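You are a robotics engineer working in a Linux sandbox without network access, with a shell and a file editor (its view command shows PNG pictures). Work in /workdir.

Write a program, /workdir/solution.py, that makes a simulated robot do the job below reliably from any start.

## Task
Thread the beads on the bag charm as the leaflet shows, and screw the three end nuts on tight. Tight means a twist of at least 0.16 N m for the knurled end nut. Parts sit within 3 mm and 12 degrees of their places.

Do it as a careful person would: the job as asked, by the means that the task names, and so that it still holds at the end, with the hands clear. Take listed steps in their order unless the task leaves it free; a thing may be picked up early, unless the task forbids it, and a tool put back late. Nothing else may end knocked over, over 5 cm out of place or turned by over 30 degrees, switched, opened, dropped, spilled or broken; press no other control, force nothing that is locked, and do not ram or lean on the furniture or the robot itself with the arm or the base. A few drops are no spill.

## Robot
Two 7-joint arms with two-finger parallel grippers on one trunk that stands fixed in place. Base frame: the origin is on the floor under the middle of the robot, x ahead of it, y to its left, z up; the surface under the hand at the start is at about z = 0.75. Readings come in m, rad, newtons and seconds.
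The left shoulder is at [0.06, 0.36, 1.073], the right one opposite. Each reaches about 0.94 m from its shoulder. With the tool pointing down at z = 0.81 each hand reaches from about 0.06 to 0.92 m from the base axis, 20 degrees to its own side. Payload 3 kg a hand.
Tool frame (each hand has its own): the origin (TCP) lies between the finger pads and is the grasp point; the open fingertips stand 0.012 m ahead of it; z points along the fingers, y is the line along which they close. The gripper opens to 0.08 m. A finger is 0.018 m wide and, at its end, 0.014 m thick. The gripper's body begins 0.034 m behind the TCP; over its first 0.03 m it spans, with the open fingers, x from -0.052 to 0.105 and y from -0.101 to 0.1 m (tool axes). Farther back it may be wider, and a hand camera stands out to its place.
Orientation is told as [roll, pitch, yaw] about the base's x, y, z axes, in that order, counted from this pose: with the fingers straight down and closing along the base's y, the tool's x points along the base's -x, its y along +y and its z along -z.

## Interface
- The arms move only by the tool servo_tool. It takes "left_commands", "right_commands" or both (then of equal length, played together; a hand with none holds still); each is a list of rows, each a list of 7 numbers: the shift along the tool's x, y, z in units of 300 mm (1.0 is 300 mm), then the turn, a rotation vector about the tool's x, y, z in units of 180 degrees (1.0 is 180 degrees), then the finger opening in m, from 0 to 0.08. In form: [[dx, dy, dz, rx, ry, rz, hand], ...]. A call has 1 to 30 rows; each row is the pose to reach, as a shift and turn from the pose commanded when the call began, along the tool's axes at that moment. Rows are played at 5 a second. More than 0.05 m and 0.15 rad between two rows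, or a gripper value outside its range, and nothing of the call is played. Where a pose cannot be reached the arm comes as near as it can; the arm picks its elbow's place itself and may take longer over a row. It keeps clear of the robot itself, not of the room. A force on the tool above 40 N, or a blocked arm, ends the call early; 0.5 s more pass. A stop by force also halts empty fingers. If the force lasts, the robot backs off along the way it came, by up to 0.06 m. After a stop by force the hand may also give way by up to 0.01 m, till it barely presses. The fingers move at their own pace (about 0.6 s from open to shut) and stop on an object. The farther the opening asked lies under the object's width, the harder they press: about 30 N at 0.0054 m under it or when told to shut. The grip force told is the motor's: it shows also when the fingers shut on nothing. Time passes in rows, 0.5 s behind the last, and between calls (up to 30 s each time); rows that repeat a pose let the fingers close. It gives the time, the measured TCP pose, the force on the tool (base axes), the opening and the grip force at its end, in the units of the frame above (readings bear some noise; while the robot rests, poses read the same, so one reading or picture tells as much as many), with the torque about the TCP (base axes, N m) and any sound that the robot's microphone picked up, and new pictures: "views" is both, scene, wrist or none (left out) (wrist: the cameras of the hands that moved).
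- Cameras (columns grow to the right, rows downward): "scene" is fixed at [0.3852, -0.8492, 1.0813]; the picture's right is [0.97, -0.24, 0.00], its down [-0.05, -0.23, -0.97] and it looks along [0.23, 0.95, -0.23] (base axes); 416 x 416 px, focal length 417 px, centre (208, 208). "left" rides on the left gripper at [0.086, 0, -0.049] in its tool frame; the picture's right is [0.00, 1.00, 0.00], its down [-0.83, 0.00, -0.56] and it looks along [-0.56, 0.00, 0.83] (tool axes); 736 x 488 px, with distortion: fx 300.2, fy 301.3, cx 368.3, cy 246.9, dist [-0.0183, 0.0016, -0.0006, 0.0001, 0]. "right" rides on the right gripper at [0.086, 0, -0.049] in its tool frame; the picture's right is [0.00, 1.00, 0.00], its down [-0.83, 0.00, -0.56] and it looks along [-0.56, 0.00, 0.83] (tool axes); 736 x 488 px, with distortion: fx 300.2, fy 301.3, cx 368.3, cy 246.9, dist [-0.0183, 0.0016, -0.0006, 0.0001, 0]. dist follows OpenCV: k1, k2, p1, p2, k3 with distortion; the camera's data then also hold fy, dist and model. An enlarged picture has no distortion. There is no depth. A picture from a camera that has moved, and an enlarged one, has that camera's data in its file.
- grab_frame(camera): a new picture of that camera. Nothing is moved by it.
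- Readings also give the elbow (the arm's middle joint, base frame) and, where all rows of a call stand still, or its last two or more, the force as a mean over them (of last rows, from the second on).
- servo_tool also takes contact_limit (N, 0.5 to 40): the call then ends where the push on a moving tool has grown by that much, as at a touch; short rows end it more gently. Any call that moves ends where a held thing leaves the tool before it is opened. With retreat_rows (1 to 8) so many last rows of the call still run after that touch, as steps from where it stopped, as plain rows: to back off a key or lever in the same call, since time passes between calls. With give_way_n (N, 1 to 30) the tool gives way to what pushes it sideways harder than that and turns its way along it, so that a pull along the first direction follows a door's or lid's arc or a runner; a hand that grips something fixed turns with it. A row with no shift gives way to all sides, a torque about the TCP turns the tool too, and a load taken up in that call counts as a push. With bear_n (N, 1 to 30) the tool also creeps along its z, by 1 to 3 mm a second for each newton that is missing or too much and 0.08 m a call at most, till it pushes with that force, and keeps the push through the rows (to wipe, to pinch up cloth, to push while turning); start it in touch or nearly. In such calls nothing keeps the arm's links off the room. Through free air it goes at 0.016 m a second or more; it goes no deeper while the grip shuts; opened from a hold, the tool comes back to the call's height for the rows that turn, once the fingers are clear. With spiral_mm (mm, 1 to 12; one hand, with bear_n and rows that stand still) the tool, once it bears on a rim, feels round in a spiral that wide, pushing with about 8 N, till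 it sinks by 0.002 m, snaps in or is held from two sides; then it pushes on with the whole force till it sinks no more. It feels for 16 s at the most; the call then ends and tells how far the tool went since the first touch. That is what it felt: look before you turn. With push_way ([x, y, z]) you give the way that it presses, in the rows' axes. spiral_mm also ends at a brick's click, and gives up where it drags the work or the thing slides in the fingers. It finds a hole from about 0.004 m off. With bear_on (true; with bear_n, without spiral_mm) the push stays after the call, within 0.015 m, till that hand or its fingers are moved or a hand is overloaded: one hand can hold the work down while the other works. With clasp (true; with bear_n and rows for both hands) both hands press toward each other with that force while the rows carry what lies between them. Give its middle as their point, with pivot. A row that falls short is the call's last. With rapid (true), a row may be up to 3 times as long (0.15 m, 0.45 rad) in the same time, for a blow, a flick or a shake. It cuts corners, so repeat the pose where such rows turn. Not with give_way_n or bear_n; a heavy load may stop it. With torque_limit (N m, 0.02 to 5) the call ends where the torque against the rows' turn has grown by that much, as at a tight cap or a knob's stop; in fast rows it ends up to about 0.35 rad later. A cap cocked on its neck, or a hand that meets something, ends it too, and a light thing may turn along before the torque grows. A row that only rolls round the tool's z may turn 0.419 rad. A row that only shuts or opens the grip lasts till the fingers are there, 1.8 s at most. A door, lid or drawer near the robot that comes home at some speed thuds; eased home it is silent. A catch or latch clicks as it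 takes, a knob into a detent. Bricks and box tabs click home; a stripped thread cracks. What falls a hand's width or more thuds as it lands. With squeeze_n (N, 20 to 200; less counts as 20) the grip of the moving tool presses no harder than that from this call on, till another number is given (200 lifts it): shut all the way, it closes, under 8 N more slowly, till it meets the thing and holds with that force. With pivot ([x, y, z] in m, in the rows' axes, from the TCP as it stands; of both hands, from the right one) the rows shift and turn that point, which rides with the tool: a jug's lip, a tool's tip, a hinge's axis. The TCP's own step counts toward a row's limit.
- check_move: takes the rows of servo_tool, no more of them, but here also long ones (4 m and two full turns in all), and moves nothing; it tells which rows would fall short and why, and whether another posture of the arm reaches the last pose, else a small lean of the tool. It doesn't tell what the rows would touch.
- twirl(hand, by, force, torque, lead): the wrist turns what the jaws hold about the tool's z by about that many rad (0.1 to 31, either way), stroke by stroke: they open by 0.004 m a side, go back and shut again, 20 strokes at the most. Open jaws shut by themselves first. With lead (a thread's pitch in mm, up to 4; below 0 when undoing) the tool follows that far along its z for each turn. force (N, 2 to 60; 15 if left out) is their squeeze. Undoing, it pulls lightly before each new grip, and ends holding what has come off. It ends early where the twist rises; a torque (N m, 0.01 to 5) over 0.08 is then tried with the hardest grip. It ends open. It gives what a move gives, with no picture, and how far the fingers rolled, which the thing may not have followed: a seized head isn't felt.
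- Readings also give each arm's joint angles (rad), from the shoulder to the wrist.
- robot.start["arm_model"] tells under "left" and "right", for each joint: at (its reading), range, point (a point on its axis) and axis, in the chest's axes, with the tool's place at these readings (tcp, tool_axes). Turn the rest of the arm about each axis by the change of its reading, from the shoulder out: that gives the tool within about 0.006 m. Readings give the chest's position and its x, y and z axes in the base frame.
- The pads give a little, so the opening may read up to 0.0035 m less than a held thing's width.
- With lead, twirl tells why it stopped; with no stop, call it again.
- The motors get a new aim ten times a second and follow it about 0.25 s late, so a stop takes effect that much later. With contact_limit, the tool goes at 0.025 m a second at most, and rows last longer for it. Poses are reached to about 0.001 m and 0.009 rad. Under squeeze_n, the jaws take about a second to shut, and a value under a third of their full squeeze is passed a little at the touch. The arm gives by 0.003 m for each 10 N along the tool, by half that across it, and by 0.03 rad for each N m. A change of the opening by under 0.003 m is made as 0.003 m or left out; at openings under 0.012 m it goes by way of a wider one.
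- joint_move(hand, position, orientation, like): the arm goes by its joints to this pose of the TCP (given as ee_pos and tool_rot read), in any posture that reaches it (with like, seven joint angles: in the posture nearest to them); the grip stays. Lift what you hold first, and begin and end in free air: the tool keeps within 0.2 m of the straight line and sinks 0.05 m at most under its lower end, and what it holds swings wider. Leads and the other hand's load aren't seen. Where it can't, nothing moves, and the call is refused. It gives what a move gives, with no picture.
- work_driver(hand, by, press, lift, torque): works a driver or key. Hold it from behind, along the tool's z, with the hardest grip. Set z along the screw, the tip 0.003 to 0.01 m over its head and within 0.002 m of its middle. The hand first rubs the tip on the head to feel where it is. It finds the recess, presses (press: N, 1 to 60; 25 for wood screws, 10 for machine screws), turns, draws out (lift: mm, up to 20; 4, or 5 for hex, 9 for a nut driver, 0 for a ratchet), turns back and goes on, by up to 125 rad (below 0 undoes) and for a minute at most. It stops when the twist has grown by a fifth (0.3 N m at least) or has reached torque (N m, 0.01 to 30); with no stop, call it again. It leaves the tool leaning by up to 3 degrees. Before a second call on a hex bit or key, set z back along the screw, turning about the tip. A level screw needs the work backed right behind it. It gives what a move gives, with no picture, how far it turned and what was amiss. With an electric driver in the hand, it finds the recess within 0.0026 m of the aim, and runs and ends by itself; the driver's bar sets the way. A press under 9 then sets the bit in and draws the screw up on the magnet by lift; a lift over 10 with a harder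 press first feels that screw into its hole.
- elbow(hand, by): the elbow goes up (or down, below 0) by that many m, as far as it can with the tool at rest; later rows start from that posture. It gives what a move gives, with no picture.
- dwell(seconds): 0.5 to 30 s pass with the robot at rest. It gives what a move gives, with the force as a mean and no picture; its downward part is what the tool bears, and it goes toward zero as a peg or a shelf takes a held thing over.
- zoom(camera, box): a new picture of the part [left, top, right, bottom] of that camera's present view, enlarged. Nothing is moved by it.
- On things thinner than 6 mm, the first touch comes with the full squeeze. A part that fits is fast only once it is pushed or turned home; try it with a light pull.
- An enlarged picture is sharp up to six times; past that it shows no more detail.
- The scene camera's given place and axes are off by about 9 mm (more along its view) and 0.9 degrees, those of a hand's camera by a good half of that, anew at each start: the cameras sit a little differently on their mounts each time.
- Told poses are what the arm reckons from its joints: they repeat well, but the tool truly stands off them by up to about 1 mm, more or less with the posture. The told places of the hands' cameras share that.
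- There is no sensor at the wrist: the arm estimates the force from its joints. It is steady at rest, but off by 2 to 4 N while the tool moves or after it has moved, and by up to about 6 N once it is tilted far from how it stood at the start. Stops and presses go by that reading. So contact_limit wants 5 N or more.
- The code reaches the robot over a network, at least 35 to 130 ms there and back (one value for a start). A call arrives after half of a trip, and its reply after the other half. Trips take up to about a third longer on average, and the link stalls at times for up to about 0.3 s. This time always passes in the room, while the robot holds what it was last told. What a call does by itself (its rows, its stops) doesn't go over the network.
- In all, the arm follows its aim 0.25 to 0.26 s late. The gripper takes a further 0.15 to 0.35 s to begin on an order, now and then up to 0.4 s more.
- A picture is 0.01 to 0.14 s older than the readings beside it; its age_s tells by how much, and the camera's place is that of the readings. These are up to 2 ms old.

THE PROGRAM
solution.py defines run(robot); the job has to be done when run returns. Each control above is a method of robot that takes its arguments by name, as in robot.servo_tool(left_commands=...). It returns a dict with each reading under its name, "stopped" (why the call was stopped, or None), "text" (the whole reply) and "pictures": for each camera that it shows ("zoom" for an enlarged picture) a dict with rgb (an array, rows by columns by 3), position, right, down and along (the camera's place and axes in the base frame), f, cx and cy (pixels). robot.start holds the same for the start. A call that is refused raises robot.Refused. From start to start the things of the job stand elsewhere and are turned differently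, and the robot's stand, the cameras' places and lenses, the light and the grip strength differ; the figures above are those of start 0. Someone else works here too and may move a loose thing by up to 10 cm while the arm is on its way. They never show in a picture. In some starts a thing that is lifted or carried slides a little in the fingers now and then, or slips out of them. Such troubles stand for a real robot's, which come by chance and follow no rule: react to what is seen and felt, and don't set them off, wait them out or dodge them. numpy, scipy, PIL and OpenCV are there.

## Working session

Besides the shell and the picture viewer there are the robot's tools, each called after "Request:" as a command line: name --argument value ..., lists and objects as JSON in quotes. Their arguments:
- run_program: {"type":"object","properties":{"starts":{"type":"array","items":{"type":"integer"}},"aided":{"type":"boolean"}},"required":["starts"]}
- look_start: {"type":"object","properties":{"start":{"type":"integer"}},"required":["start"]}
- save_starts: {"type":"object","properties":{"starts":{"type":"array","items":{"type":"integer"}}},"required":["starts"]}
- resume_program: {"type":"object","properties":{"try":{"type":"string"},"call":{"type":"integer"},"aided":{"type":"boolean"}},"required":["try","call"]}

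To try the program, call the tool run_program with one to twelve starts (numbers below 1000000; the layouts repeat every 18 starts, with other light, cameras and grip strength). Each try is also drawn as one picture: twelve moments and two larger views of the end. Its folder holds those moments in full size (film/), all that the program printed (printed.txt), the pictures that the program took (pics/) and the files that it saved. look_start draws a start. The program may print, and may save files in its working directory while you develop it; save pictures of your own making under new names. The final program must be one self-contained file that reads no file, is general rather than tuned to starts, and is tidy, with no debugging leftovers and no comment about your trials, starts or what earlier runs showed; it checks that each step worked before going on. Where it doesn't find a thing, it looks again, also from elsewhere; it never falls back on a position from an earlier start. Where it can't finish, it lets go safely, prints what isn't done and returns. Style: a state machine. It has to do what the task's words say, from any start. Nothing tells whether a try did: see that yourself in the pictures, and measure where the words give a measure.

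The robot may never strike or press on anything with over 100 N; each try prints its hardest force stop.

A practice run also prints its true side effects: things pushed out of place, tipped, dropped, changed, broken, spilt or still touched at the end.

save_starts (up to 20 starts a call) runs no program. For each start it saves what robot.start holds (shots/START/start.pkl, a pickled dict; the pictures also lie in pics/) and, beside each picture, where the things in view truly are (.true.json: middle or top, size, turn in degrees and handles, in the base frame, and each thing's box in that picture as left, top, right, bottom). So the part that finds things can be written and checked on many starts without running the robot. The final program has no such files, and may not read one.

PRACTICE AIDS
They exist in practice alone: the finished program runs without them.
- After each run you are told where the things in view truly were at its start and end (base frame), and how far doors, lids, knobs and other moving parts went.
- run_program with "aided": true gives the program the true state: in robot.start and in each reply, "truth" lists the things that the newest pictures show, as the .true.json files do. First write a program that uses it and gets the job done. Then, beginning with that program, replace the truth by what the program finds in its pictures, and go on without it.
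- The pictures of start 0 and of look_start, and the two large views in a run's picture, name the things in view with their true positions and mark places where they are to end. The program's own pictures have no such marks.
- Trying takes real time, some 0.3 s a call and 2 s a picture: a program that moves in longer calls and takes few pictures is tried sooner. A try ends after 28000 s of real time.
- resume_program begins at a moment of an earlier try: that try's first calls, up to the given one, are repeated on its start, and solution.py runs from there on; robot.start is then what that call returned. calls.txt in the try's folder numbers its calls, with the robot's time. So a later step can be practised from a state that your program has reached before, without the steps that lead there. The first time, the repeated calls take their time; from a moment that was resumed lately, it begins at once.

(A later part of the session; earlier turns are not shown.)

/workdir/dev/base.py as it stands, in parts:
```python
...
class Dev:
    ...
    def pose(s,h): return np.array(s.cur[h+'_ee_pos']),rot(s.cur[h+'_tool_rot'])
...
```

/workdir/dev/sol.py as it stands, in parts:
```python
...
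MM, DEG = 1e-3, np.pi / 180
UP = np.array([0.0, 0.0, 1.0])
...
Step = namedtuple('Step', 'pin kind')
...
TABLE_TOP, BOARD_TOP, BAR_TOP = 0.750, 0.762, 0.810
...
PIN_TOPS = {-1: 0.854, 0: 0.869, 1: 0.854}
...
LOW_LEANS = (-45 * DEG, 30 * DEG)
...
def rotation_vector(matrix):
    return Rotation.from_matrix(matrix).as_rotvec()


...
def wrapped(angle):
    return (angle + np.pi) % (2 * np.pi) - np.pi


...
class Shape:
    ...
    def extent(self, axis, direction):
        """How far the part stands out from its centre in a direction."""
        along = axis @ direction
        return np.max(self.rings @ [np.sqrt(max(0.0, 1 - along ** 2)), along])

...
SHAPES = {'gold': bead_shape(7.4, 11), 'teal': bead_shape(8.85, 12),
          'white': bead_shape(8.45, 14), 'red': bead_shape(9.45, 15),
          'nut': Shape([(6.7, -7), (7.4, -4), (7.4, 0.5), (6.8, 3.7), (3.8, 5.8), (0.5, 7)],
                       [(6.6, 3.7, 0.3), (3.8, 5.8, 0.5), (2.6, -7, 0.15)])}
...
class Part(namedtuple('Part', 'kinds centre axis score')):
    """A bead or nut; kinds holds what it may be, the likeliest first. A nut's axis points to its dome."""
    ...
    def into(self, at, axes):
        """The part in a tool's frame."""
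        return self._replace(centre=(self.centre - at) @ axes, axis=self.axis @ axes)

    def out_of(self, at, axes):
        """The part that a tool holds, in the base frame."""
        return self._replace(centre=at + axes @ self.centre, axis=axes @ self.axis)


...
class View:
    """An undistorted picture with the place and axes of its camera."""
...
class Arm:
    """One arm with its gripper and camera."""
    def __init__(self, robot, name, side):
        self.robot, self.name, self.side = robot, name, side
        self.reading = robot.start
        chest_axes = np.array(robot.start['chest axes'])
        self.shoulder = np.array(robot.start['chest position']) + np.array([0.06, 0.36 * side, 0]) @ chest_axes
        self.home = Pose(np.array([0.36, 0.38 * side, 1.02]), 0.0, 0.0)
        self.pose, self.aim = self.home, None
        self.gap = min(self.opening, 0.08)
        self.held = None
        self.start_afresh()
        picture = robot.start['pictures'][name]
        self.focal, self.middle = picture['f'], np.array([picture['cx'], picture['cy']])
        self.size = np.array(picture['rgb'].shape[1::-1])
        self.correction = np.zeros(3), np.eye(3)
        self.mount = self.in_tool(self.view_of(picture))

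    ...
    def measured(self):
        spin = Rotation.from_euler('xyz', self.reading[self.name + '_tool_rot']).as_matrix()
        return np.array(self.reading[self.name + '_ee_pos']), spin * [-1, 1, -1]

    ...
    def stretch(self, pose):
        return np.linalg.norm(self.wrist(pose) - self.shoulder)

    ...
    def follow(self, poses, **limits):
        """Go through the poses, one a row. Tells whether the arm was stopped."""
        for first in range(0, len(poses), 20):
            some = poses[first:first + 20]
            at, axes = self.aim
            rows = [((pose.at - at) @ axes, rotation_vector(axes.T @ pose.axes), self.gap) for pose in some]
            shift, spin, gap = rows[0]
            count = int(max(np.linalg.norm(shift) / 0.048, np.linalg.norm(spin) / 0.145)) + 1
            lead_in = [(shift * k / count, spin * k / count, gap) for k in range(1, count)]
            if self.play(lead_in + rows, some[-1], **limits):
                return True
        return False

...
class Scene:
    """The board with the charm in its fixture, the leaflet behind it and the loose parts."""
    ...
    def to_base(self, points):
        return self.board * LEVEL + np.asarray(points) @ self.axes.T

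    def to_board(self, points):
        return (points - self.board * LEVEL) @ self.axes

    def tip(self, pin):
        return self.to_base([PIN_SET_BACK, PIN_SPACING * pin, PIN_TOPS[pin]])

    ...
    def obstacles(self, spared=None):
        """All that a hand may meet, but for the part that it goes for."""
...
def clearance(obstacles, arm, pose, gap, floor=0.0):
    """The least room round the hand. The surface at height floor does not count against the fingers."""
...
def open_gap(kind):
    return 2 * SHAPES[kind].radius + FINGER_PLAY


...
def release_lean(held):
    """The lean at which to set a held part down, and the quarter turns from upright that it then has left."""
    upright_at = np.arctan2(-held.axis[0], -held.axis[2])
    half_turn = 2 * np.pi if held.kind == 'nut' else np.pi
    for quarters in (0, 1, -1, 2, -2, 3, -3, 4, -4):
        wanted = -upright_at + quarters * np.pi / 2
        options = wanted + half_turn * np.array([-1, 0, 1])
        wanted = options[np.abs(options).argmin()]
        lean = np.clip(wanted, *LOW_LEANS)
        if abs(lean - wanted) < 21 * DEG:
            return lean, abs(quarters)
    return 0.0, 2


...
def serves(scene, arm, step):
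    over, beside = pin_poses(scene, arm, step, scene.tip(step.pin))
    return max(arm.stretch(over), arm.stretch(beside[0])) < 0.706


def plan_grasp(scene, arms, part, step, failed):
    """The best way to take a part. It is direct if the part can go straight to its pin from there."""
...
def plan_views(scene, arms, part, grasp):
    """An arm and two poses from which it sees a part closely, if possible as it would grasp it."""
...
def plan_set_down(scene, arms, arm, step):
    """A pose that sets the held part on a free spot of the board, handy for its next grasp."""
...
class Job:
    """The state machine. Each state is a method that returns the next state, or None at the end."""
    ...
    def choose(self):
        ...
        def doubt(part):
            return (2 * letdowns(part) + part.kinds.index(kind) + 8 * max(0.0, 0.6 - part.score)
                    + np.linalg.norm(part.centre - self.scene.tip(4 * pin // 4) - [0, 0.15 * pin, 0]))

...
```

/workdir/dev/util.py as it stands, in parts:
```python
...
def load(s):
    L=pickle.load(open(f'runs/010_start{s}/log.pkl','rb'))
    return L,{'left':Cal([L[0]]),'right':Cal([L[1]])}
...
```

```bash
cd /workdir; df -h . | tail -1; ls runs/014_start12/pics | head; head -12 runs/014_start12/calls.txt; du -sh runs; python3 - <<'E'
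import re
s=open('dev/sol.py').read()
s=s.replace('''    upright_at = np.arctan2(-held.axis[0], -held.axis[2])
    half_turn = 2 * np.pi if held.kind == 'nut' else np.pi
    for quarters in (0, 1, -1, 2, -2, 3, -3, 4, -4):
        wanted = -upright_at + quarters * np.pi / 2
        options = wanted + half_turn * np.array([-1, 0, 1])
        wanted = options[np.abs(options).argmin()]
        lean = np.clip(wanted, *LOW_LEANS)
        if abs(lean - wanted) < 21 * DEG:
            return lean, abs(quarters)
    return 0.0, 2
''','''    upright_at = np.arctan2(-held.axis[0], -held.axis[2])
    alike = 1 if held.kind == 'nut' else 2
    for quarters in (0, 1, -1, 2):
        wanted = wrapped(alike * (upright_at + quarters * np.pi / 2)) / alike
        lean = np.clip(wanted, *LOW_LEANS)
        if abs(lean - wanted) < 21 * DEG:
            break
    return lean, abs(quarters)
''')
s=s.replace("        self.focal, self.middle = picture['f'], np.array([picture['cx'], picture['cy']])\n","")
s=s.replace("self.scene.tip(4 * pin // 4) - [0, 0.15 * pin, 0]","self.scene.to_base([0, 0.15 * pin, BOARD_TOP])")
s=s.replace("range(0, len(poses), 20):\n            some = poses[first:first + 20]","range(0, len(poses), 18):\n            some = poses[first:first + 18]")
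open('dev/sol.py','w').write(s)
E
cat > dev/t_plan.py <<'E'
import sys; sys.path.insert(0,'dev')
from sol import *
import json,glob,pickle,time
K={0.015:'gold',0.017:'white',0.018:'teal',0.019:'red'}
class Rb: pass
def layout(s):
    th={}
    for f in glob.glob(f'shots/{s}/pics/*.true.json'):
        for t in json.load(open(f))['things']: th[(t['name'],tuple(t['centre']))]=t
    b=[np.array(k[1]) for k in th if 'board' in k[0]]+[np.array(k[1])-[0.01,0,0] for k in th if 'bar' in k[0].split()]
    b=b[0] if b else np.array([0.65,0.0,0])
    sc=Scene(np.array([b[0],b[1],0]),np.array([b[0]+0.165,b[1],0,0.5]))
    for k,t in th.items():
        kind='nut' if 'nut' in k[0] else K.get((t.get('size') or [0])[0]) if 'bead' in k[0] else None
        if kind:
            c=np.array(k[1]); d=c-b; ax=UP
            if t.get('tilt'): ax=np.array([1.,0,0]) if abs(d[0])-0.13>abs(d[1])-0.28 else np.array([0,1.,0])
            c[2]=(0.75 if c[2]<0.763 else 0.762)+SHAPES[kind].extent(ax,-UP)
            sc.parts.append(Part((kind,),c,ax,1))
    r=Rb(); r.start=pickle.load(open(f'shots/{s}/start.pkl','rb'))
    arms=[Arm(r,'left',1),Arm(r,'right',-1)]
    for a in arms: a.pose=a.home
    return sc,arms
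if __name__=='__main__':
  for s in map(int,sys.argv[1:]) if sys.argv[1:] else range(18):
    sc,arms=layout(s); out=[]; t0=time.time()
    for p in sc.parts:
        step=Step(0 if p.kind=='red' else int(np.sign(p.centre[1]-sc.board[1]) or 1),p.kind)
        g=plan_grasp(sc,arms,p,step,[]); v=plan_views(sc,arms,p,g)
        d=np.round(sc.to_board(p.centre)[:2]*1000).astype(int); tag=f"{p.kind[0]}{'L' if p.lying else ''}{'_' if p.bottom<0.755 else ''}({d[0]},{d[1]})"
        if v is None: out.append(tag+' NOVIEW')
        if g is None: out.append(tag+' NOGRASP'); continue
        room=clearance(sc.obstacles(p),g.arm,g.pose,open_gap(p.kind),p.bottom)*1000
        h=p.into(g.pose.at,g.pose.axes); x,_,z=h.centre*1000
        if not g.direct or room<4 or g.arm.stretch(g.pose)>0.708:
            g.arm.held=h; g.arm.pose=g.pose; sd=plan_set_down(sc,arms,g.arm,step); g.arm.pose=g.arm.home
            out.append(f"{tag} {g.arm.name[0]} y{g.pose.yaw/DEG:.0f} l{g.pose.lean/DEG:.0f} x{x:.1f} z{z:.1f} r{room:.1f} s{g.arm.stretch(g.pose):.3f}"+(' D' if g.direct else ' NOSPOT' if sd is None else f' >l{sd.lean/DEG:.0f}'))
    print(s,sc.board[:2],'%.1fs'%((time.time()-t0)/13),'serve',[''.join(a.name[0] for a in arms if serves(sc,a,Step(p,'nut'))) for p in(-1,0,1)],' | '.join(out))
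E
python3 dev/t_plan.py
```

```text
/dev/vda        252G  1.9G   80G   3% /
000_left.json
000_left.png
000_right.json
000_right.png
000_scene.json
000_scene.png
002_zoom.json
002_zoom.png
004_zoom.json
004_zoom.png
1 2.0 s servo_tool
2 2.0 s zoom
3 4.4 s servo_tool
4 4.5 s zoom
5 5.7 s servo_tool
6 5.8 s zoom
7 5.9 s zoom
8 7.5 s servo_tool
9 10.2 s servo_tool
10 10.3 s check_move
11 10.3 s check_move
12 10.4 s check_move
438M	runs
0 [ 0.65 -0.05] 0.2s serve ['lr', 'lr', 'lr'] g_(185,211) NOVIEW | g_(185,211) NOGRASP | wL_(-13,296) r y90 l25 x1.3 z7.6 r4.1 s0.705 >l-45 | g(-15,91) r y135 l0 x0.0 z7.8 r1.8 s0.620 D
1 [0.75 0.05] 0.3s serve ['l', 'l', 'l'] t(25,-93) r y-45 l0 x5.0 z7.3 r4.5 s0.702 >l0 | t(-31,-78) l y-165 l0 x0.0 z7.3 r3.8 s0.683 D | g(82,113) l y-15 l0 x0.0 z7.8 r4.0 s0.715 D | r(111,-122) r y0 l25 x2.6 z8.0 r14.9 s0.702 >l25 | w_(-139,-78) r y0 l-5 x-4.6 z6.6 r4.0 s0.575 >l-5
2 [0.65 0.1 ] 0.3s serve ['lr', 'lr', 'lr'] t_(144,-229) r y0 l10 x2.5 z8.3 r3.7 s0.660 >l10 | g_(145,172) l y0 l15 x2.5 z9.3 r4.2 s0.616 >l15
3 [0.65 0.  ] 0.1s serve ['lr', 'lr', 'lr'] gL_(147,143) l y0 l15 x0.1 z8.0 r4.2 s0.643 >l15
4 [0.7  0.05] 0.4s serve ['lr', 'lr', 'lr'] g(39,91) l y30 l0 x0.0 z7.8 r2.1 s0.632 D | tL_(149,-227) r y0 l25 x-0.7 z8.0 r4.3 s0.659 >l-45 | w(-45,25) r y15 l20 x3.9 z7.7 r4.5 s0.602 >l20 | w_(-140,-188) r y0 l-5 x-4.6 z6.6 r4.0 s0.482 >l-5
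5 [0.75 0.05] 0.2s serve ['l', 'l', 'l'] t(30,-144) r y45 l0 x0.0 z7.3 r10.8 s0.686 >l0 | t(-78,-247) r y45 l0 x0.0 z7.3 r6.4 s0.553 >l0 | r(32,-188) r y45 l0 x0.0 z5.8 r10.7 s0.673 >l0 | g(-36,-263) r y45 l0 x0.0 z7.8 r7.6 s0.589 >l0 | t_(143,102) l y0 l25 x5.1 z8.5 r4.1 s0.712 >l25
6 [0.65 0.  ] 0.2s serve ['lr', 'lr', 'lr'] wL_(-20,295) l y-90 l-40 x-3.4 z7.1 r2.1 s0.534 >l30 | wL_(-166,151) l y0 l25 x0.4 z8.0 r17.1 s0.345 >l-45 | t_(146,141) l y0 l15 x1.4 z9.1 r4.2 s0.644 >l15
7 [0.75 0.15] 0.2s serve ['l', 'l', 'l'] t(104,-148) l y-210 l-35 x-5.0 z8.9 r4.7 s0.702 >l-35 | w_(-144,181) l y0 l0 x0.0 z6.3 r3.3 s0.470 D | t(11,-262) r y45 l0 x0.0 z7.3 r44.3 s0.662 >l0 | r(87,-187) r y30 l20 x1.8 z7.9 r12.1 s0.700 >l20 | g(114,-235) r y30 l25 x5.3 z9.0 r6.7 s0.700 >l25 | t_(139,208) l y0 l15 x5.3 z8.1 r3.6 s0.706 >l15
8 [0.7 0. ] 0.3s serve ['lr', 'lr', 'lr'] t(122,-83) r y15 l10 x4.5 z8.0 r21.1 s0.699 >l10 | w(-37,44) l y-15 l25 x3.7 z8.0 r4.6 s0.535 >l25
9 [0.75 0.1 ] 0.2s serve ['l', 'l', 'l'] t(121,-227) r y15 l20 x5.1 z8.3 r4.7 s0.704 >l20 | t_(-16,-290) r y90 l-10 x-4.5 z8.0 r3.5 s0.624 >l-10 | g(119,216) l y-30 l10 x4.5 z8.5 r13.2 s0.702 >l10 | r(120,-184) r y45 l30 x3.4 z7.9 r8.1 s0.701 >l30 | wL_(-151,-119) r y0 l25 x0.4 z8.0 r9.0 s0.503 >l-45
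10 [0.75 0.1 ] 0.2s serve ['l', 'l', 'l'] g(-6,91) l y75 l0 x5.0 z7.8 r3.8 s0.624 >l0 | t(26,-226) r y45 l0 x0.0 z7.3 r12.6 s0.671 >l0 | t(56,-267) r y45 l0 x0.0 z7.3 r12.6 s0.689 >l0 | g_(145,174) l y-180 l-30 x-5.3 z9.1 r4.5 s0.682 >l-30 | r(63,-81) r y75 l30 x3.4 z7.9 r4.3 s0.707 >l30 | gL_(-66,-313) r y90 l-40 x-4.1 z7.9 r2.1 s0.613 >l30 | t(126,95) l y-15 l15 x4.3 z8.3 r19.3 s0.706 >l15 | wL_(-150,-82) l y0 l25 x0.4 z8.0 r8.0 s0.504 >l-45 | n(-46,58) l y-180 l0 x0.0 z8.0 r3.4 s0.594 D
11 [0.7 0.1] 0.1s serve ['lr', 'l', 'l'] r(93,-105) r y15 l10 x0.3 z7.2 r4.9 s0.700 >l10
12 [0.65 0.  ] 0.1s serve ['lr', 'lr', 'lr'] 
13 [0.65 0.05] 0.1s serve ['lr', 'lr', 'lr'] wL_(68,296) l y-90 l-40 x-2.6 z7.8 r2.1 s0.603 >l30
14 [0.65 0.  ] 0.6s serve ['lr', 'lr', 'lr'] g(191,100) NOVIEW | g(191,100) NOGRASP | t(183,-89) NOVIEW | t(183,-89) NOGRASP | wL_(-58,100) r y180 l-45 x-3.2 z7.4 r1.5 s0.553 >l30 | g(200,136) NOVIEW | g(200,136) NOGRASP | w_(61,290) l y-90 l-10 x-5.3 z6.8 r4.0 s0.580 >l-10 | w(-3,-93) l y-75 l0 x0.0 z6.3 r1.8 s0.660 D | n(30,0) NOVIEW | n(30,0) NOGRASP
15 [0.75 0.  ] 0.3s serve ['r', 'lr', 'l'] g(101,201) l y-45 l10 x4.5 z8.5 r29.7 s0.700 >l10 | t(99,-249) r y45 l0 x0.0 z7.3 r5.2 s0.715 D | g_(139,88) l y-180 l-30 x-6.1 z8.6 r0.9 s0.718 >l-30 | r(89,-208) r y45 l0 x0.0 z5.8 r4.9 s0.712 D | g_(-138,-210) r y0 l0 x-5.0 z7.8 r3.7 s0.490 >l0 | n(-40,47) l y-15 l25 x5.4 z9.1 r6.4 s0.574 >l25
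16 [0.7 0.1] 0.1s serve ['lr', 'l', 'l'] r(109,-113) r y15 l15 x0.0 z7.9 r6.4 s0.696 >l15
17 [0.65 0.1 ] 0.2s serve ['lr', 'lr', 'lr'] g_(141,139) l y0 l10 x4.5 z8.5 r3.6 s0.633 >l10 | tL_(145,-210) r y0 l25 x2.1 z6.8 r4.1 s0.631 >l-45
```

```bash
cd /workdir; cat > dev/hook.py <<'E'


# ======== development hook (not part of the final program) ========
import pickle as _pickle, time as _time, traceback as _tb
_LOG = None; _REC = []; _S = dict(calls=0, truth=[], t=0.0, known={}, job=None)
def _log(*a):
    print('%6.1f #%d' % (_S['t'], _S['calls']), *a, file=_LOG, flush=True)
def _mm(v): return np.round(np.asarray(v) * 1000, 1).tolist()
_K = {0.015: 'gold', 0.017: 'white', 0.018: 'teal', 0.019: 'red'}
def _kind(t):
    return 'nut' if 'nut' in t['name'] else _K.get((t.get('size') or [0])[0]) if 'bead' in t['name'] else None
def _near(c):
    ts = [t for t in _S['truth'] if _kind(t)]
    if not ts: return ''
    t = min(ts, key=lambda t: np.linalg.norm(c - t['centre']))
    return 'TRUE %s tilt %s err %s' % (_kind(t), t.get('tilt'), _mm(c - t['centre']))
class _Proxy:
    def __init__(s, r): s._r = r; s.start = r.start; s.Refused = r.Refused
    def __getattr__(s, name):
        def call(**kw):
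            try: r = getattr(s._r, name)(**kw)
            except s._r.Refused as e:
                _S['calls'] += 1; _log('REFUSED', name, e); raise
            _S['calls'] += 1; _S['t'] = r.get('time_s', _S['t'])
            if r.get('truth'): _S['truth'] = r['truth']
            extra = [l for l in r['text'].split('\n') if not l.startswith(('left', 'right', 'chest', 'time_s', 'stops so'))] if name != 'zoom' else []
            if extra:
                h = kw.get('hand') or [k for k in kw if k.endswith('_commands')][0][:-9]
                _log('   reply', name, r[h + '_ee_pos'], r[h + '_wrist_force'], 'gap', r[h + '_finger_gap'], ' / '.join(extra)[:150])
            return r
        return call
_vi = View.__init__
def _view_init(s, picture, eye, axes): _vi(s, picture, eye, axes); s.call = _S['calls']
View.__init__ = _view_init
def _vrec(v): return dict(call=v.call, eye=v.eye, axes=v.axes, f=v.focal, middle=v.middle)
def _rec(tag, views, **kw): _REC.append(dict(tag=tag, views=[_vrec(v) for v in views], truth=_S['truth'], **kw))
def _wrap(name, after):
    f = globals()[name]
    def g(*a):
        r = f(*a); after(r, *a); return r
    globals()[name] = g
def _part(p): return '%s %s axis %s score %.2f' % ('/'.join(p.kinds), _mm(p.centre), np.round(p.axis, 2).tolist(), p.score)
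def _a_pads(r, views, gaps): _log('   pads', _mm(r[0]), _mm(rotation_vector(r[1])), '%.2f' % r[2]); _rec('pads', views, gaps=gaps)
def _a_board(r, views, *a): _log('   board', _mm(r[0]), '%.2f' % r[1]); _rec('board', views, result=r)
def _a_leaf(r, views, *a): _log('   leaflet', _mm(r[0]), '%.2f' % r[1]); _rec('leaflet', views, result=r)
def _a_meas(r, views, guess):
    _log('   part', _part(r), 'moved', _mm(r.centre - guess.centre), 'bottom %.1f' % (r.bottom * 1000), _near(r.centre)); _rec('part', views, result=tuple(r), guess=tuple(guess))
def _a_tip(r, views, guess, reach):
    bar = [t['centre'] for t in _S['truth'] if t['name'] == 'charm bar']; pin = _S['job'].step.pin
    e = 'TRUE err tool %s' % _mm((r[0] - [bar[0][0], bar[0][1] + 0.035 * pin, PIN_TOPS[pin]]) @ _S['job'].arm.pose.axes) if bar else ''
    if len(views) > 1 or r[1] < 0.55: _log('   tip', len(views), _mm(r[0]), '%.2f' % r[1], e)
    _rec('tip', views, result=r, guess=guess)
def _a_pin(r, view, kind, tip, heights):
    _log('   on pin', _part(r), 'dz %.1f' % ((r.centre[2] - np.mean(heights)) * 1000), _near(r.centre)); _rec('pin', [view], result=tuple(r), tip=tip, heights=heights)
def _a_hand(r, view, arm):
    at, axes = arm.measured()
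    _log('   in hand', _part(r), 'expected', _mm(arm.held.centre), np.round(arm.held.axis, 2).tolist(), 'gap', arm.opening, _near(at + axes @ arm.held.centre))
    _rec('hand', [view], result=tuple(r.out_of(at, axes)), expected=tuple(arm.held.out_of(at, axes)), pose=(at, axes))
def _pose(p): return '%s yaw %.0f lean %.0f' % (_mm(p.at), p.yaw / DEG, p.lean / DEG)
def _a_grasp(r, scene, arms, part, step, failed):
    if _S.get('state') != 'pick': return
    if r is None: _log('   no grasp'); return
    _log('   grasp', r.arm.name, _pose(r.pose), 'direct' if r.direct else 'staged', 'in tool', _mm(part.into(r.pose.at, r.pose.axes).centre),
         'room %.1f' % (1000 * clearance(scene.obstacles(part), r.arm, r.pose, open_gap(part.kind), part.bottom)), 'stretch %.3f' % r.arm.stretch(r.pose))
def _a_down(r, *a): _log('   set down', r and _pose(r))
for _n, _f in (('fit_pads', _a_pads), ('find_board', _a_board), ('find_leaflet', _a_leaf), ('measure_part', _a_meas), ('find_tip', _a_tip),
               ('find_on_pin', _a_pin), ('find_in_hand', _a_hand), ('plan_grasp', _a_grasp), ('plan_set_down', _a_down)):
    _wrap(_n, _f)
def _state(name):
    f = getattr(Job, name)
    def g(s):
        _S['state'] = name
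        _log(name.upper(), tuple(s.todo[0]) if s.todo and name in ('choose', 'confirm') else '', s.arm.name if name in ('align',) else '', 'real %.0f' % (_time.time() - _S['t0']) if name == 'choose' else '')
        try: r = f(s)
        except Setback as e: _log('   SETBACK', e); raise
        if name == 'search' and s.scene:
            _log('   found', len(s.scene.parts), ' '.join('%s(%d,%d)%.2f' % ('/'.join(k[0] for k in p.kinds), *(s.scene.to_board(p.centre)[:2] * 1000), p.score) for p in s.scene.parts))
            _REC.append(dict(tag='found', views=[], parts=[tuple(p) for p in s.scene.parts]))
        return r
    setattr(Job, name, g)
for _n in 'calibrate survey search choose inspect pick set_down align thread seat screw confirm recover finish give_up'.split(): _state(_n)
_low = Arm.lower
def _lower(s, height, **kw):
    r = _low(s, height, **kw); at, axes = s.measured()
    if r or not kw: _log('   lower left %.1f' % (r * 1000), 'miss', _mm((at - s.pose.at) @ axes), 'F', s.reading[s.name + '_wrist_force'], 'gap', s.opening)
    return r
Arm.lower = _lower
def run(robot):
    global _LOG
    _LOG = open('log.txt', 'w'); _S['t0'] = _time.time()
    try:
        job = _S['job'] = Job(_Proxy(robot))
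        globals().get('_prepare', lambda job: None)(job)
        job.run()
    except Exception:
        _log(_tb.format_exc()); print('CRASH', _tb.format_exc()[-600:])
    _log('END real %.0f' % (_time.time() - _S['t0']))
    _pickle.dump(_REC, open('rec.pkl', 'wb'))
E
cat > dev/mk.sh <<'E'
#!/bin/bash
cd /workdir; cat dev/sol.py dev/hook.py "$@" > solution.py; python3 -c "import ast;ast.parse(open('solution.py').read())"
E
chmod +x dev/mk.sh; cat > dev/x_short.py <<'E'
def _prepare(job):
    global STEPS
    STEPS = STEPS[:3] + [Step(0, 'nut')]
    job.todo = list(STEPS)
E
dev/mk.sh dev/x_short.py
```

```text
(no output)
```

Request:
run_program --starts '[12,6]' --aided true

```text
start 12: the program ran to its end; ended at 316 s after 149 calls; force stops 0; side effects: none; picture: runs/015_start12/film.png
truly, at the start (base frame, m): barrel bead middle [0.686, 0.104, 0.767], turned -47.0 degrees; barrel bead middle [0.654, -0.205, 0.768], turned 29.0 degrees; barrel bead middle [0.541, 0.086, 0.769], turned -98.0 degrees; barrel bead middle [0.608, -0.221, 0.768], turned 18.0 degrees; barrel bead middle [0.676, 0.151, 0.767], turned 66.0 degrees; barrel bead middle [0.757, -0.134, 0.769], turned 151.0 degrees; barrel bead middle [0.739, 0.264, 0.769], turned -27.0 degrees; barrel bead middle [0.733, -0.246, 0.767], turned 88.0 degrees; barrel bead middle [0.773, 0.216, 0.768], turned -36.0 degrees; barrel bead middle [0.537, -0.062, 0.769], turned -93.0 degrees; knurled end nut middle [0.583, 0.047, 0.769], turned 77.0 degrees; knurled end nut middle [0.58, 0.0, 0.769], turned -90.0 degrees; knurled end nut middle [0.579, -0.083, 0.769], turned 26.0 degrees; charm bar middle [0.66, 0.0, 0.817], turned -90.0 degrees; charm work board middle [0.65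, 0.0, 0.779], turned -90.0 degrees; pink t-shirt middle [0.625, -0.538, 0.776], its own corners (two of the hem, then the upper outer ends) [[0.57, -0.561, 0.756], [0.596, -0.514, 0.752], [0.634, -0.571, 0.751], [0.624, -0.392, 0.757]], the middle of its top edge [0.665, -0.5, 0.752], 20% lying open
truly, at the end (base frame, m): barrel bead middle [0.686, 0.104, 0.767], turned -47.0 degrees; barrel bead middle [0.66, 0.001, 0.816], turned 32.0 degrees; barrel bead middle [0.541, 0.086, 0.769], turned -98.0 degrees; barrel bead middle [0.608, -0.221, 0.768], turned 18.0 degrees; barrel bead middle [0.66, 0.035, 0.815], turned 54.0 degrees; barrel bead middle [0.757, -0.134, 0.769], turned 151.0 degrees; barrel bead middle [0.739, 0.264, 0.769], turned -27.0 degrees; barrel bead middle [0.66, -0.034, 0.815], turned 94.0 degrees; barrel bead middle [0.773, 0.216, 0.768], turned -36.0 degrees; barrel bead middle [0.537, -0.062, 0.769], turned -93.0 degrees; knurled end nut middle [0.583, 0.047, 0.769], turned 77.0 degrees; knurled end nut middle [0.66, 0.001, 0.869], turned 29.0 degrees; knurled end nut middle [0.579, -0.083, 0.769], turned 26.0 degrees; pink t-shirt middle [0.625, -0.538, 0.776], its own corners (two of the hem, then the upper outer ends) [[0.57, -0.561, 0.756], [0.596, -0.514, 0.752], [0.634, -0.571, 0.751], [0.624, -0.392, 0.757]], the middle of its top edge [0.665, -0.5, 0.752], 20% lying open
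All beads are threaded and the three end nuts are tight.

start 6: the program ran to its end; ended at 299 s after 138 calls; force stops 0; side effects: none; picture: runs/015_start6/film.png
truly, at the start (base frame, m): barrel bead middle [0.641, 0.145, 0.767], turned -176.0 degrees; barrel bead middle [0.743, -0.185, 0.768], turned -52.0 degrees; barrel bead middle [0.63, 0.295, 0.758], turned 177.0 degrees; barrel bead middle [0.605, -0.12, 0.768], turned -90.0 degrees; barrel bead middle [0.742, 0.192, 0.767], turned -135.0 degrees; barrel bead middle [0.645, -0.224, 0.769], turned 165.0 degrees; barrel bead middle [0.484, 0.151, 0.757], turned -19.0 degrees; barrel bead middle [0.585, -0.22, 0.767], turned -34.0 degrees; barrel bead middle [0.796, 0.141, 0.756], turned -90.0 degrees; barrel bead middle [0.541, -0.187, 0.769], turned -157.0 degrees; knurled end nut middle [0.599, 0.085, 0.769], turned -15.0 degrees; knurled end nut middle [0.58, 0.0, 0.769], turned -90.0 degrees; knurled end nut middle [0.556, -0.14, 0.769], turned -60.0 degrees; charm bar middle [0.66, 0.0, 0.817], turned -90.0 degrees; pink t-shirt middle [0.625, -0.538, 0.776], its own corners (two of the hem, then the upper outer ends) [[0.57, -0.561, 0.756], [0.596, -0.514, 0.752], [0.634, -0.571, 0.751], [0.624, -0.392, 0.757]], the middle of its top edge [0.665, -0.5, 0.752], 20% lying open; charm work board middle [0.65, 0.0, 0.779], turned -90.0 degrees
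truly, at the end (base frame, m): barrel bead middle [0.659, 0.035, 0.815], turned -177.0 degrees; barrel bead middle [0.743, -0.185, 0.768], turned -52.0 degrees; barrel bead middle [0.63, 0.295, 0.758], turned 177.0 degrees; barrel bead middle [0.661, 0.001, 0.816], turned -61.0 degrees; barrel bead middle [0.742, 0.192, 0.767], turned -135.0 degrees; barrel bead middle [0.645, -0.224, 0.769], turned 165.0 degrees; barrel bead middle [0.484, 0.151, 0.757], turned -19.0 degrees; barrel bead middle [0.661, -0.035, 0.815], turned -29.0 degrees; barrel bead middle [0.796, 0.141, 0.756], turned -90.0 degrees; barrel bead middle [0.541, -0.187, 0.769], turned -157.0 degrees; knurled end nut middle [0.599, 0.085, 0.769], turned -15.0 degrees; knurled end nut middle [0.66, 0.0, 0.869], turned 38.0 degrees; knurled end nut middle [0.556, -0.14, 0.769], turned -60.0 degrees; pink t-shirt middle [0.625, -0.538, 0.776], its own corners (two of the hem, then the upper outer ends) [[0.57, -0.561, 0.756], [0.596, -0.514, 0.752], [0.634, -0.571, 0.751], [0.624, -0.392, 0.757]], the middle of its top edge [0.665, -0.5, 0.752], 20% lying open
All beads are threaded and the three end nuts are tight.
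```

```bash
cd /workdir; cut -c1-230 runs/015_start12/log.txt; echo; grep -v -E "^ *[0-9.]+ #[0-9]+ [A-Z_]+ " runs/015_start6/log.txt | cut -c1-200 | grep -v reply
```

```text
   0.0 #0 CALIBRATE   
   5.2 #5    pads [0.4, 3.2, -0.0] [-4.2, -6.8, 9.5] 0.89
  11.4 #10    pads [2.3, 1.1, 0.3] [-5.9, -2.3, 0.1] 0.89
  11.4 #10 SURVEY   
  21.5 #16    board [648.1, -1.0, -0.8] 0.73
  21.5 #16    leaflet [832.5, -26.2, 22.2, 524.9] 0.89
  21.5 #16 SEARCH   
  29.6 #27    board [647.8, -1.2, -1.3] 0.24
  29.6 #27    found 15 w/n(-109,86)0.96 w/n(87,264)0.94 w/n(-113,-62)0.94 n/w(-69,-82)0.89 t(-41,-222)0.88 g(25,152)0.87 t(4,-206)0.87 g(36,104)0.86 g(83,-246)0.83 n/w(-70,0)0.80 r(110,-134)0.79 n/w(-66,46)0.79 t(132,218)0.76 n/w(
  29.6 #27 CHOOSE (-1, 'gold')  real 29
  29.6 #27 INSPECT   
  40.5 #32    part gold [733.7, -246.5, 768.5] axis [-0.07, -0.1, 0.99] score 1.22 moved [2.2, 0.8, -0.5] bottom 762.5 TRUE gold tilt 0 err [0.7, -0.5, 1.5]
  40.5 #32 PICK   
  40.5 #32    grasp right [733.7, -246.5, 775.8] yaw 45 lean 0 direct in tool [0.0, 0.0, 7.3] room 28.0 stretch 0.602
  46.6 #35    lower left 0.0 miss [-0.2, -0.4, -0.4] F [-0.4, -0.6, 0.5] gap 0.0216
  49.6 #37 ALIGN  right 
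  54.5 #41    tip 2 [660.6, -35.3, 854.8] 0.86 TRUE err tool [-0.1, -0.6, -0.8]
  54.5 #42    in hand gold [-0.1, 0.0, 7.2] axis [0.03, -0.01, -1.0] score 0.76 expected [0.2, 0.0, 7.6] [0.12, -0.01, -0.99] gap 0.0143 TRUE gold tilt 0 err [0.5, -0.4, 0.4]
  54.5 #42 THREAD   
  59.6 #44    lower left 0.0 miss [-0.6, -0.2, 0.6] F [0.3, -0.1, -0.2] gap 0.0143
  61.0 #45 CONFIRM (-1, 'gold')  
  62.6 #47    on pin gold [661.6, -35.3, 816.3] axis [0.0, 0.0, 1.0] score 0.57 dz 0.0 TRUE gold tilt 0 err [0.6, -1.3, 1.3]
  62.6 #47 CHOOSE (1, 'gold')  real 62
  62.6 #47 INSPECT   
  71.5 #52    part gold [675.3, 150.0, 766.5] axis [-0.11, 0.04, 0.99] score 1.28 moved [1.3, -0.8, -2.5] bottom 760.5 TRUE gold tilt 0 err [-0.7, -1.0, -0.5]
  71.5 #52 PICK   
  71.5 #52    grasp left [675.3, 150.0, 773.8] yaw -45 lean 0 direct in tool [0.0, 0.0, 7.3] room 15.5 stretch 0.570
  77.7 #55    lower left 0.0 miss [-0.1, -0.3, -0.6] F [-0.8, 0.9, 1.3] gap 0.0217
  80.4 #57 ALIGN  left 
  84.9 #61    tip 2 [659.2, 34.0, 852.8] 0.85 TRUE err tool [-0.2, -1.2, 1.2]
  84.9 #62    in hand gold [0.0, -0.0, 7.7] axis [0.02, -0.05, -1.0] score 0.73 expected [0.2, 0.0, 7.9] [0.11, -0.05, -0.99] gap 0.0134 TRUE gold tilt 0 err [-1.1, -1.0, -0.9]
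  84.9 #62 THREAD   
  90.0 #64    lower left 0.0 miss [-0.1, -0.0, 0.4] F [-0.7, 0.2, 0.2] gap 0.0134
  91.1 #65 CONFIRM (1, 'gold')  
  92.7 #67    on pin gold [660.2, 33.5, 813.3] axis [0.0, 0.0, 1.0] score 0.66 dz -1.0 TRUE gold tilt 0 err [0.2, -1.5, -1.7]
  92.7 #67 CHOOSE (0, 'teal')  real 103
  92.7 #67 INSPECT   
 101.5 #72    part teal [654.5, -205.8, 769.7] axis [-0.05, -0.05, 1.0] score 1.32 moved [3.0, 1.4, 0.7] bottom 763.3 TRUE teal tilt 0 err [0.5, -0.8, 1.7]
 101.5 #72 PICK   
 101.5 #72    grasp right [654.5, -205.8, 776.6] yaw 45 lean 0 direct in tool [0.0, 0.0, 6.9] room 27.4 stretch 0.534
 107.6 #75    lower left 0.0 miss [-0.1, -0.1, -0.4] F [-0.2, -0.2, 1.1] gap 0.0243
 110.5 #77 ALIGN  right 
 115.4 #81    tip 2 [660.8, -0.2, 869.9] 0.85 TRUE err tool [-0.4, -0.7, -0.9]
 115.4 #82    in hand teal [0.4, -0.0, 7.6] axis [-0.02, -0.0, -1.0] score 0.79 expected [0.1, -0.0, 7.2] [0.07, -0.0, -1.0] gap 0.0165 TRUE teal tilt 0 err [0.4, -0.3, 1.8]
 115.4 #82 THREAD   
 120.7 #84    lower left 0.0 miss [0.0, -0.5, -0.1] F [-1.1, 0.1, 1.0] gap 0.0165
 122.2 #85 CONFIRM (0, 'teal')  
 124.0 #87    on pin teal [660.8, -0.7, 816.4] axis [0.0, 0.0, 1.0] score 0.85 dz -0.5 TRUE teal tilt 0 err [0.8, -0.7, 0.4]
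 124.0 #87 CHOOSE (0, 'nut')  real 153
 124.0 #87 INSPECT   
 129.3 #91    part nut [579.7, -0.4, 771.1] axis [0.02, 0.01, 1.0] score 0.92 moved [2.0, 0.7, 2.1] bottom 763.9 TRUE nut tilt 0 err [-0.3, -0.4, 2.1]
 129.3 #91 PICK   
 129.3 #91    grasp right [579.7, -0.4, 778.9] yaw 15 lean 0 direct in tool [0.0, 0.0, 7.9] room 7.7 stretch 0.551
 136.4 #94    lower left 0.0 miss [-0.3, -0.1, -0.4] F [0.4, -0.6, 0.9] gap 0.0226
 139.2 #96 ALIGN  right 
 146.7 #101    tip 2 [661.1, 0.5, 869.7] 0.85 TRUE err tool [0.5, -1.1, -0.7]
 146.7 #102    in hand nut [0.2, -0.5, 7.9] axis [-0.28, 0.01, -0.96] score 0.47 expected [0.3, 0.0, 8.1] [-0.02, 0.01, -1.0] gap 0.0133 TRUE nut tilt 1 err [1.5, -0.9, 2.0]
 146.7 #102 SEAT   
 151.1 #104    reply servo_tool [0.6611, 0.0003, 0.8835] [0.0, -1.4, -0.4] gap 0.0132 stopped in row 9 (right hand): the force on the tool changed by as much as was asked; the commanded pose now lies on the row's line, as far alon
 151.1 #104    lower left 4.9 miss [0.4, 0.2, 0.0] F [0.0, -1.4, -0.4] gap 0.0132
 156.1 #107    reply servo_tool [0.6616, -0.0002, 0.8836] [-1.4, -1.2, 0.8] gap 0.0132 stopped in row 8 (right hand): the force on the tool changed by as much as was asked; the commanded pose now lies on the row's line, as far alo
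 156.1 #107    lower left 5.0 miss [-0.4, 0.2, -0.0] F [-1.4, -1.2, 0.8] gap 0.0132
 160.8 #110    reply servo_tool [0.6601, 0.0011, 0.8841] [-0.6, -2.0, 0.7] gap 0.0132 stopped in row 7 (right hand): the force on the tool changed by as much as was asked; the commanded pose now lies on the row's line, as far alon
 160.8 #110    lower left 5.5 miss [0.6, 0.2, -0.0] F [-0.6, -2.0, 0.7] gap 0.0132
 165.8 #113    reply servo_tool [0.6625, -0.0, 0.8834] [-1.4, 0.1, 0.7] gap 0.0132 stopped in row 8 (right hand): the force on the tool changed by as much as was asked; the commanded pose now lies on the row's line, as far along a
 165.8 #113    lower left 4.8 miss [-1.3, -0.6, -0.0] F [-1.4, 0.1, 0.7] gap 0.0132
 170.0 #114 SCREW   
 261.8 #137    reply twirl [0.6611, 0.0006, 0.8778] [-0.4, -0.8, 0.2] gap 0.0224 fingers rolled: 1.204 / strokes: 2
 271.9 #139    reply twirl [0.661, 0.0005, 0.8791] [0.2, -1.0, 0.2] gap 0.0241 fingers rolled: 1.204 / strokes: 2
 282.1 #141    reply twirl [0.6611, 0.0005, 0.878] [0.3, -0.4, -0.1] gap 0.0224 fingers rolled: 1.204 / strokes: 2
 292.9 #143    reply twirl [0.6606, 0.0006, 0.8784] [0.0, -0.3, 0.2] gap 0.0234 fingers rolled: 1.204 / strokes: 2
 309.7 #145    reply twirl [0.6613, 0.0009, 0.8775] [-0.6, 0.3, -0.3] gap 0.0234 fingers rolled: 0.384 / strokes: 2 / stopped: the twist at the wrist rose to the torque asked for
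 309.7 #145 CONFIRM (0, 'nut')  
 311.3 #147    on pin nut [660.1, -0.5, 824.7] axis [0.0, 0.0, 1.0] score 0.11 dz -5.0 TRUE teal tilt 0 err [0.1, -1.5, 8.7]
 311.3 #147 FINISH   
 316.2 #149 END real 708

   6.8 #5    pads [-4.3, -0.7, -1.4] [-1.2, -6.3, -4.3] 0.80
  14.3 #10    pads [2.7, 9.3, -6.7] [-1.5, -12.4, -5.6] 0.90
  24.4 #16    board [648.8, 1.6, 2.5] 0.72
  24.4 #16    leaflet [824.9, 44.8, -23.4, 524.3] 0.85
  32.6 #27    board [648.5, 1.3, 2.6] 0.23
  32.6 #27    found 15 n/w(-109,-188)0.97 n/w(-94,-140)0.90 t(-45,-119)0.88 t(91,-186)0.87 w/n(-165,149)0.87 g(-66,-219)0.87 g(-10,146)0.86 g(91,191)0.86 n/w(-69,0)0.85 r(-4,-225)0.85 n/w(-18,295)0.81
  43.3 #32    part gold [584.8, -220.3, 768.3] axis [-0.05, -0.1, 0.99] score 1.22 moved [1.8, -1.4, -0.7] bottom 762.4 TRUE gold tilt 0 err [-0.2, -0.3, 1.3]
  43.3 #32    grasp right [584.8, -220.3, 775.7] yaw 45 lean 0 direct in tool [0.0, 0.0, 7.3] room 19.8 stretch 0.464
  49.6 #35    lower left 0.0 miss [0.1, -0.3, -0.2] F [0.5, -1.4, -0.3] gap 0.023
  57.4 #41    tip 2 [660.3, -34.9, 853.6] 0.83 TRUE err tool [-0.3, -0.1, 0.4]
  57.4 #42    in hand gold [0.1, 0.0, 8.1] axis [0.02, -0.04, -1.0] score 0.70 expected [-0.1, 0.0, 7.7] [0.11, -0.04, -0.99] gap 0.014 TRUE gold tilt 0 err [-0.3, -0.2, 1.1]
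  62.5 #44    lower left 0.0 miss [-0.2, 0.0, -0.0] F [-0.2, -0.4, 1.3] gap 0.014
  65.4 #47    on pin gold [661.3, -33.9, 814.1] axis [0.0, 0.0, 1.0] score 0.57 dz -1.0 TRUE gold tilt 0 err [0.3, 0.1, -0.9]
  74.4 #52    part gold [640.5, 146.0, 766.5] axis [-0.1, 0.05, 0.99] score 1.30 moved [2.4, -1.2, -2.5] bottom 760.6 TRUE gold tilt 0 err [-0.5, 1.0, -0.5]
  74.4 #52    grasp left [640.5, 146.0, 773.9] yaw -45 lean 0 direct in tool [0.0, 0.0, 7.3] room 25.8 stretch 0.539
  80.7 #55    lower left 0.0 miss [-0.3, 0.4, -0.5] F [-1.1, 0.1, 2.0] gap 0.0223
  88.3 #61    tip 2 [659.5, 36.7, 853.6] 0.87 TRUE err tool [1.7, 0.7, 0.4]
  88.3 #62    in hand gold [0.2, 0.5, 7.3] axis [0.01, -0.03, -1.0] score 0.85 expected [0.6, -0.0, 8.0] [0.1, -0.03, -0.99] gap 0.014 TRUE gold tilt 0 err [-1.2, 0.6, -0.9]
  93.4 #64    lower left 0.0 miss [0.2, -0.0, 0.2] F [0.1, 0.9, 0.9] gap 0.014
  96.5 #67    on pin gold [660.5, 36.7, 813.6] axis [0.0, 0.0, 1.0] score 0.68 dz -1.5 TRUE gold tilt 0 err [0.5, 0.7, -1.4]
 102.0 #71    part teal [605.5, -118.4, 767.5] axis [-0.01, 0.07, 1.0] score 1.29 moved [2.7, 0.4, -1.5] bottom 761.1 TRUE teal tilt 0 err [0.5, 1.6, -0.5]
 102.0 #71    grasp left [605.5, -118.4, 774.4] yaw -75 lean 0 direct in tool [0.0, 0.0, 6.9] room 16.1 stretch 0.644
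 108.4 #74    lower left 0.0 miss [-0.1, -0.2, -0.0] F [0.5, 1.3, 0.7] gap 0.0241
 116.0 #80    tip 2 [659.5, 1.8, 868.9] 0.87 TRUE err tool [1.7, 0.8, 0.1]
 116.0 #81    in hand teal [0.1, 0.5, 6.9] axis [-0.02, 0.01, -1.0] score 0.91 expected [0.1, 0.0, 6.9] [0.07, 0.01, -1.0] gap 0.0166 TRUE teal tilt 0 err [-0.9, 1.1, -0.0]
 121.4 #83    lower left 0.0 miss [0.1, -0.2, 0.7] F [0.5, -0.7, 1.4] gap 0.0166
 124.7 #86    on pin teal [660.0, 0.8, 813.9] axis [0.0, 0.0, 1.0] score 0.83 dz -2.0 TRUE teal tilt 0 err [1.0, 0.8, -2.1]
 134.3 #91    part nut [579.7, -0.2, 770.0] axis [0.01, -0.01, 1.0] score 0.88 moved [1.3, -1.3, 1.0] bottom 762.9 TRUE nut tilt 0 err [-0.3, -0.2, 1.0]
 134.3 #91    grasp right [579.7, -0.2, 777.9] yaw 15 lean 0 direct in tool [0.0, 0.0, 7.9] room 9.4 stretch 0.551
 141.6 #94    lower left 0.0 miss [-0.2, -0.2, -0.0] F [0.2, 0.7, 1.0] gap 0.0216
 152.1 #101    tip 2 [659.9, 0.6, 868.6] 0.86 TRUE err tool [-0.5, -0.3, 0.4]
 152.1 #102    in hand nut [0.1, 0.5, 7.5] axis [-0.18, -0.01, -0.98] score 0.37 expected [0.3, 0.0, 7.9] [-0.0, -0.01, -1.0] gap 0.0137 TRUE nut tilt 0 err [0.9, -0.5, 1.0]
 156.6 #104    lower left 4.3 miss [0.5, 0.0, 0.0] F [-0.6, 0.2, -0.1] gap 0.0137
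 293.5 #136    on pin nut [660.9, -0.4, 823.6] axis [0.0, 0.0, 1.0] score 0.01 dz -5.0 TRUE teal tilt 0 err [-0.1, -1.4, 7.6]
```

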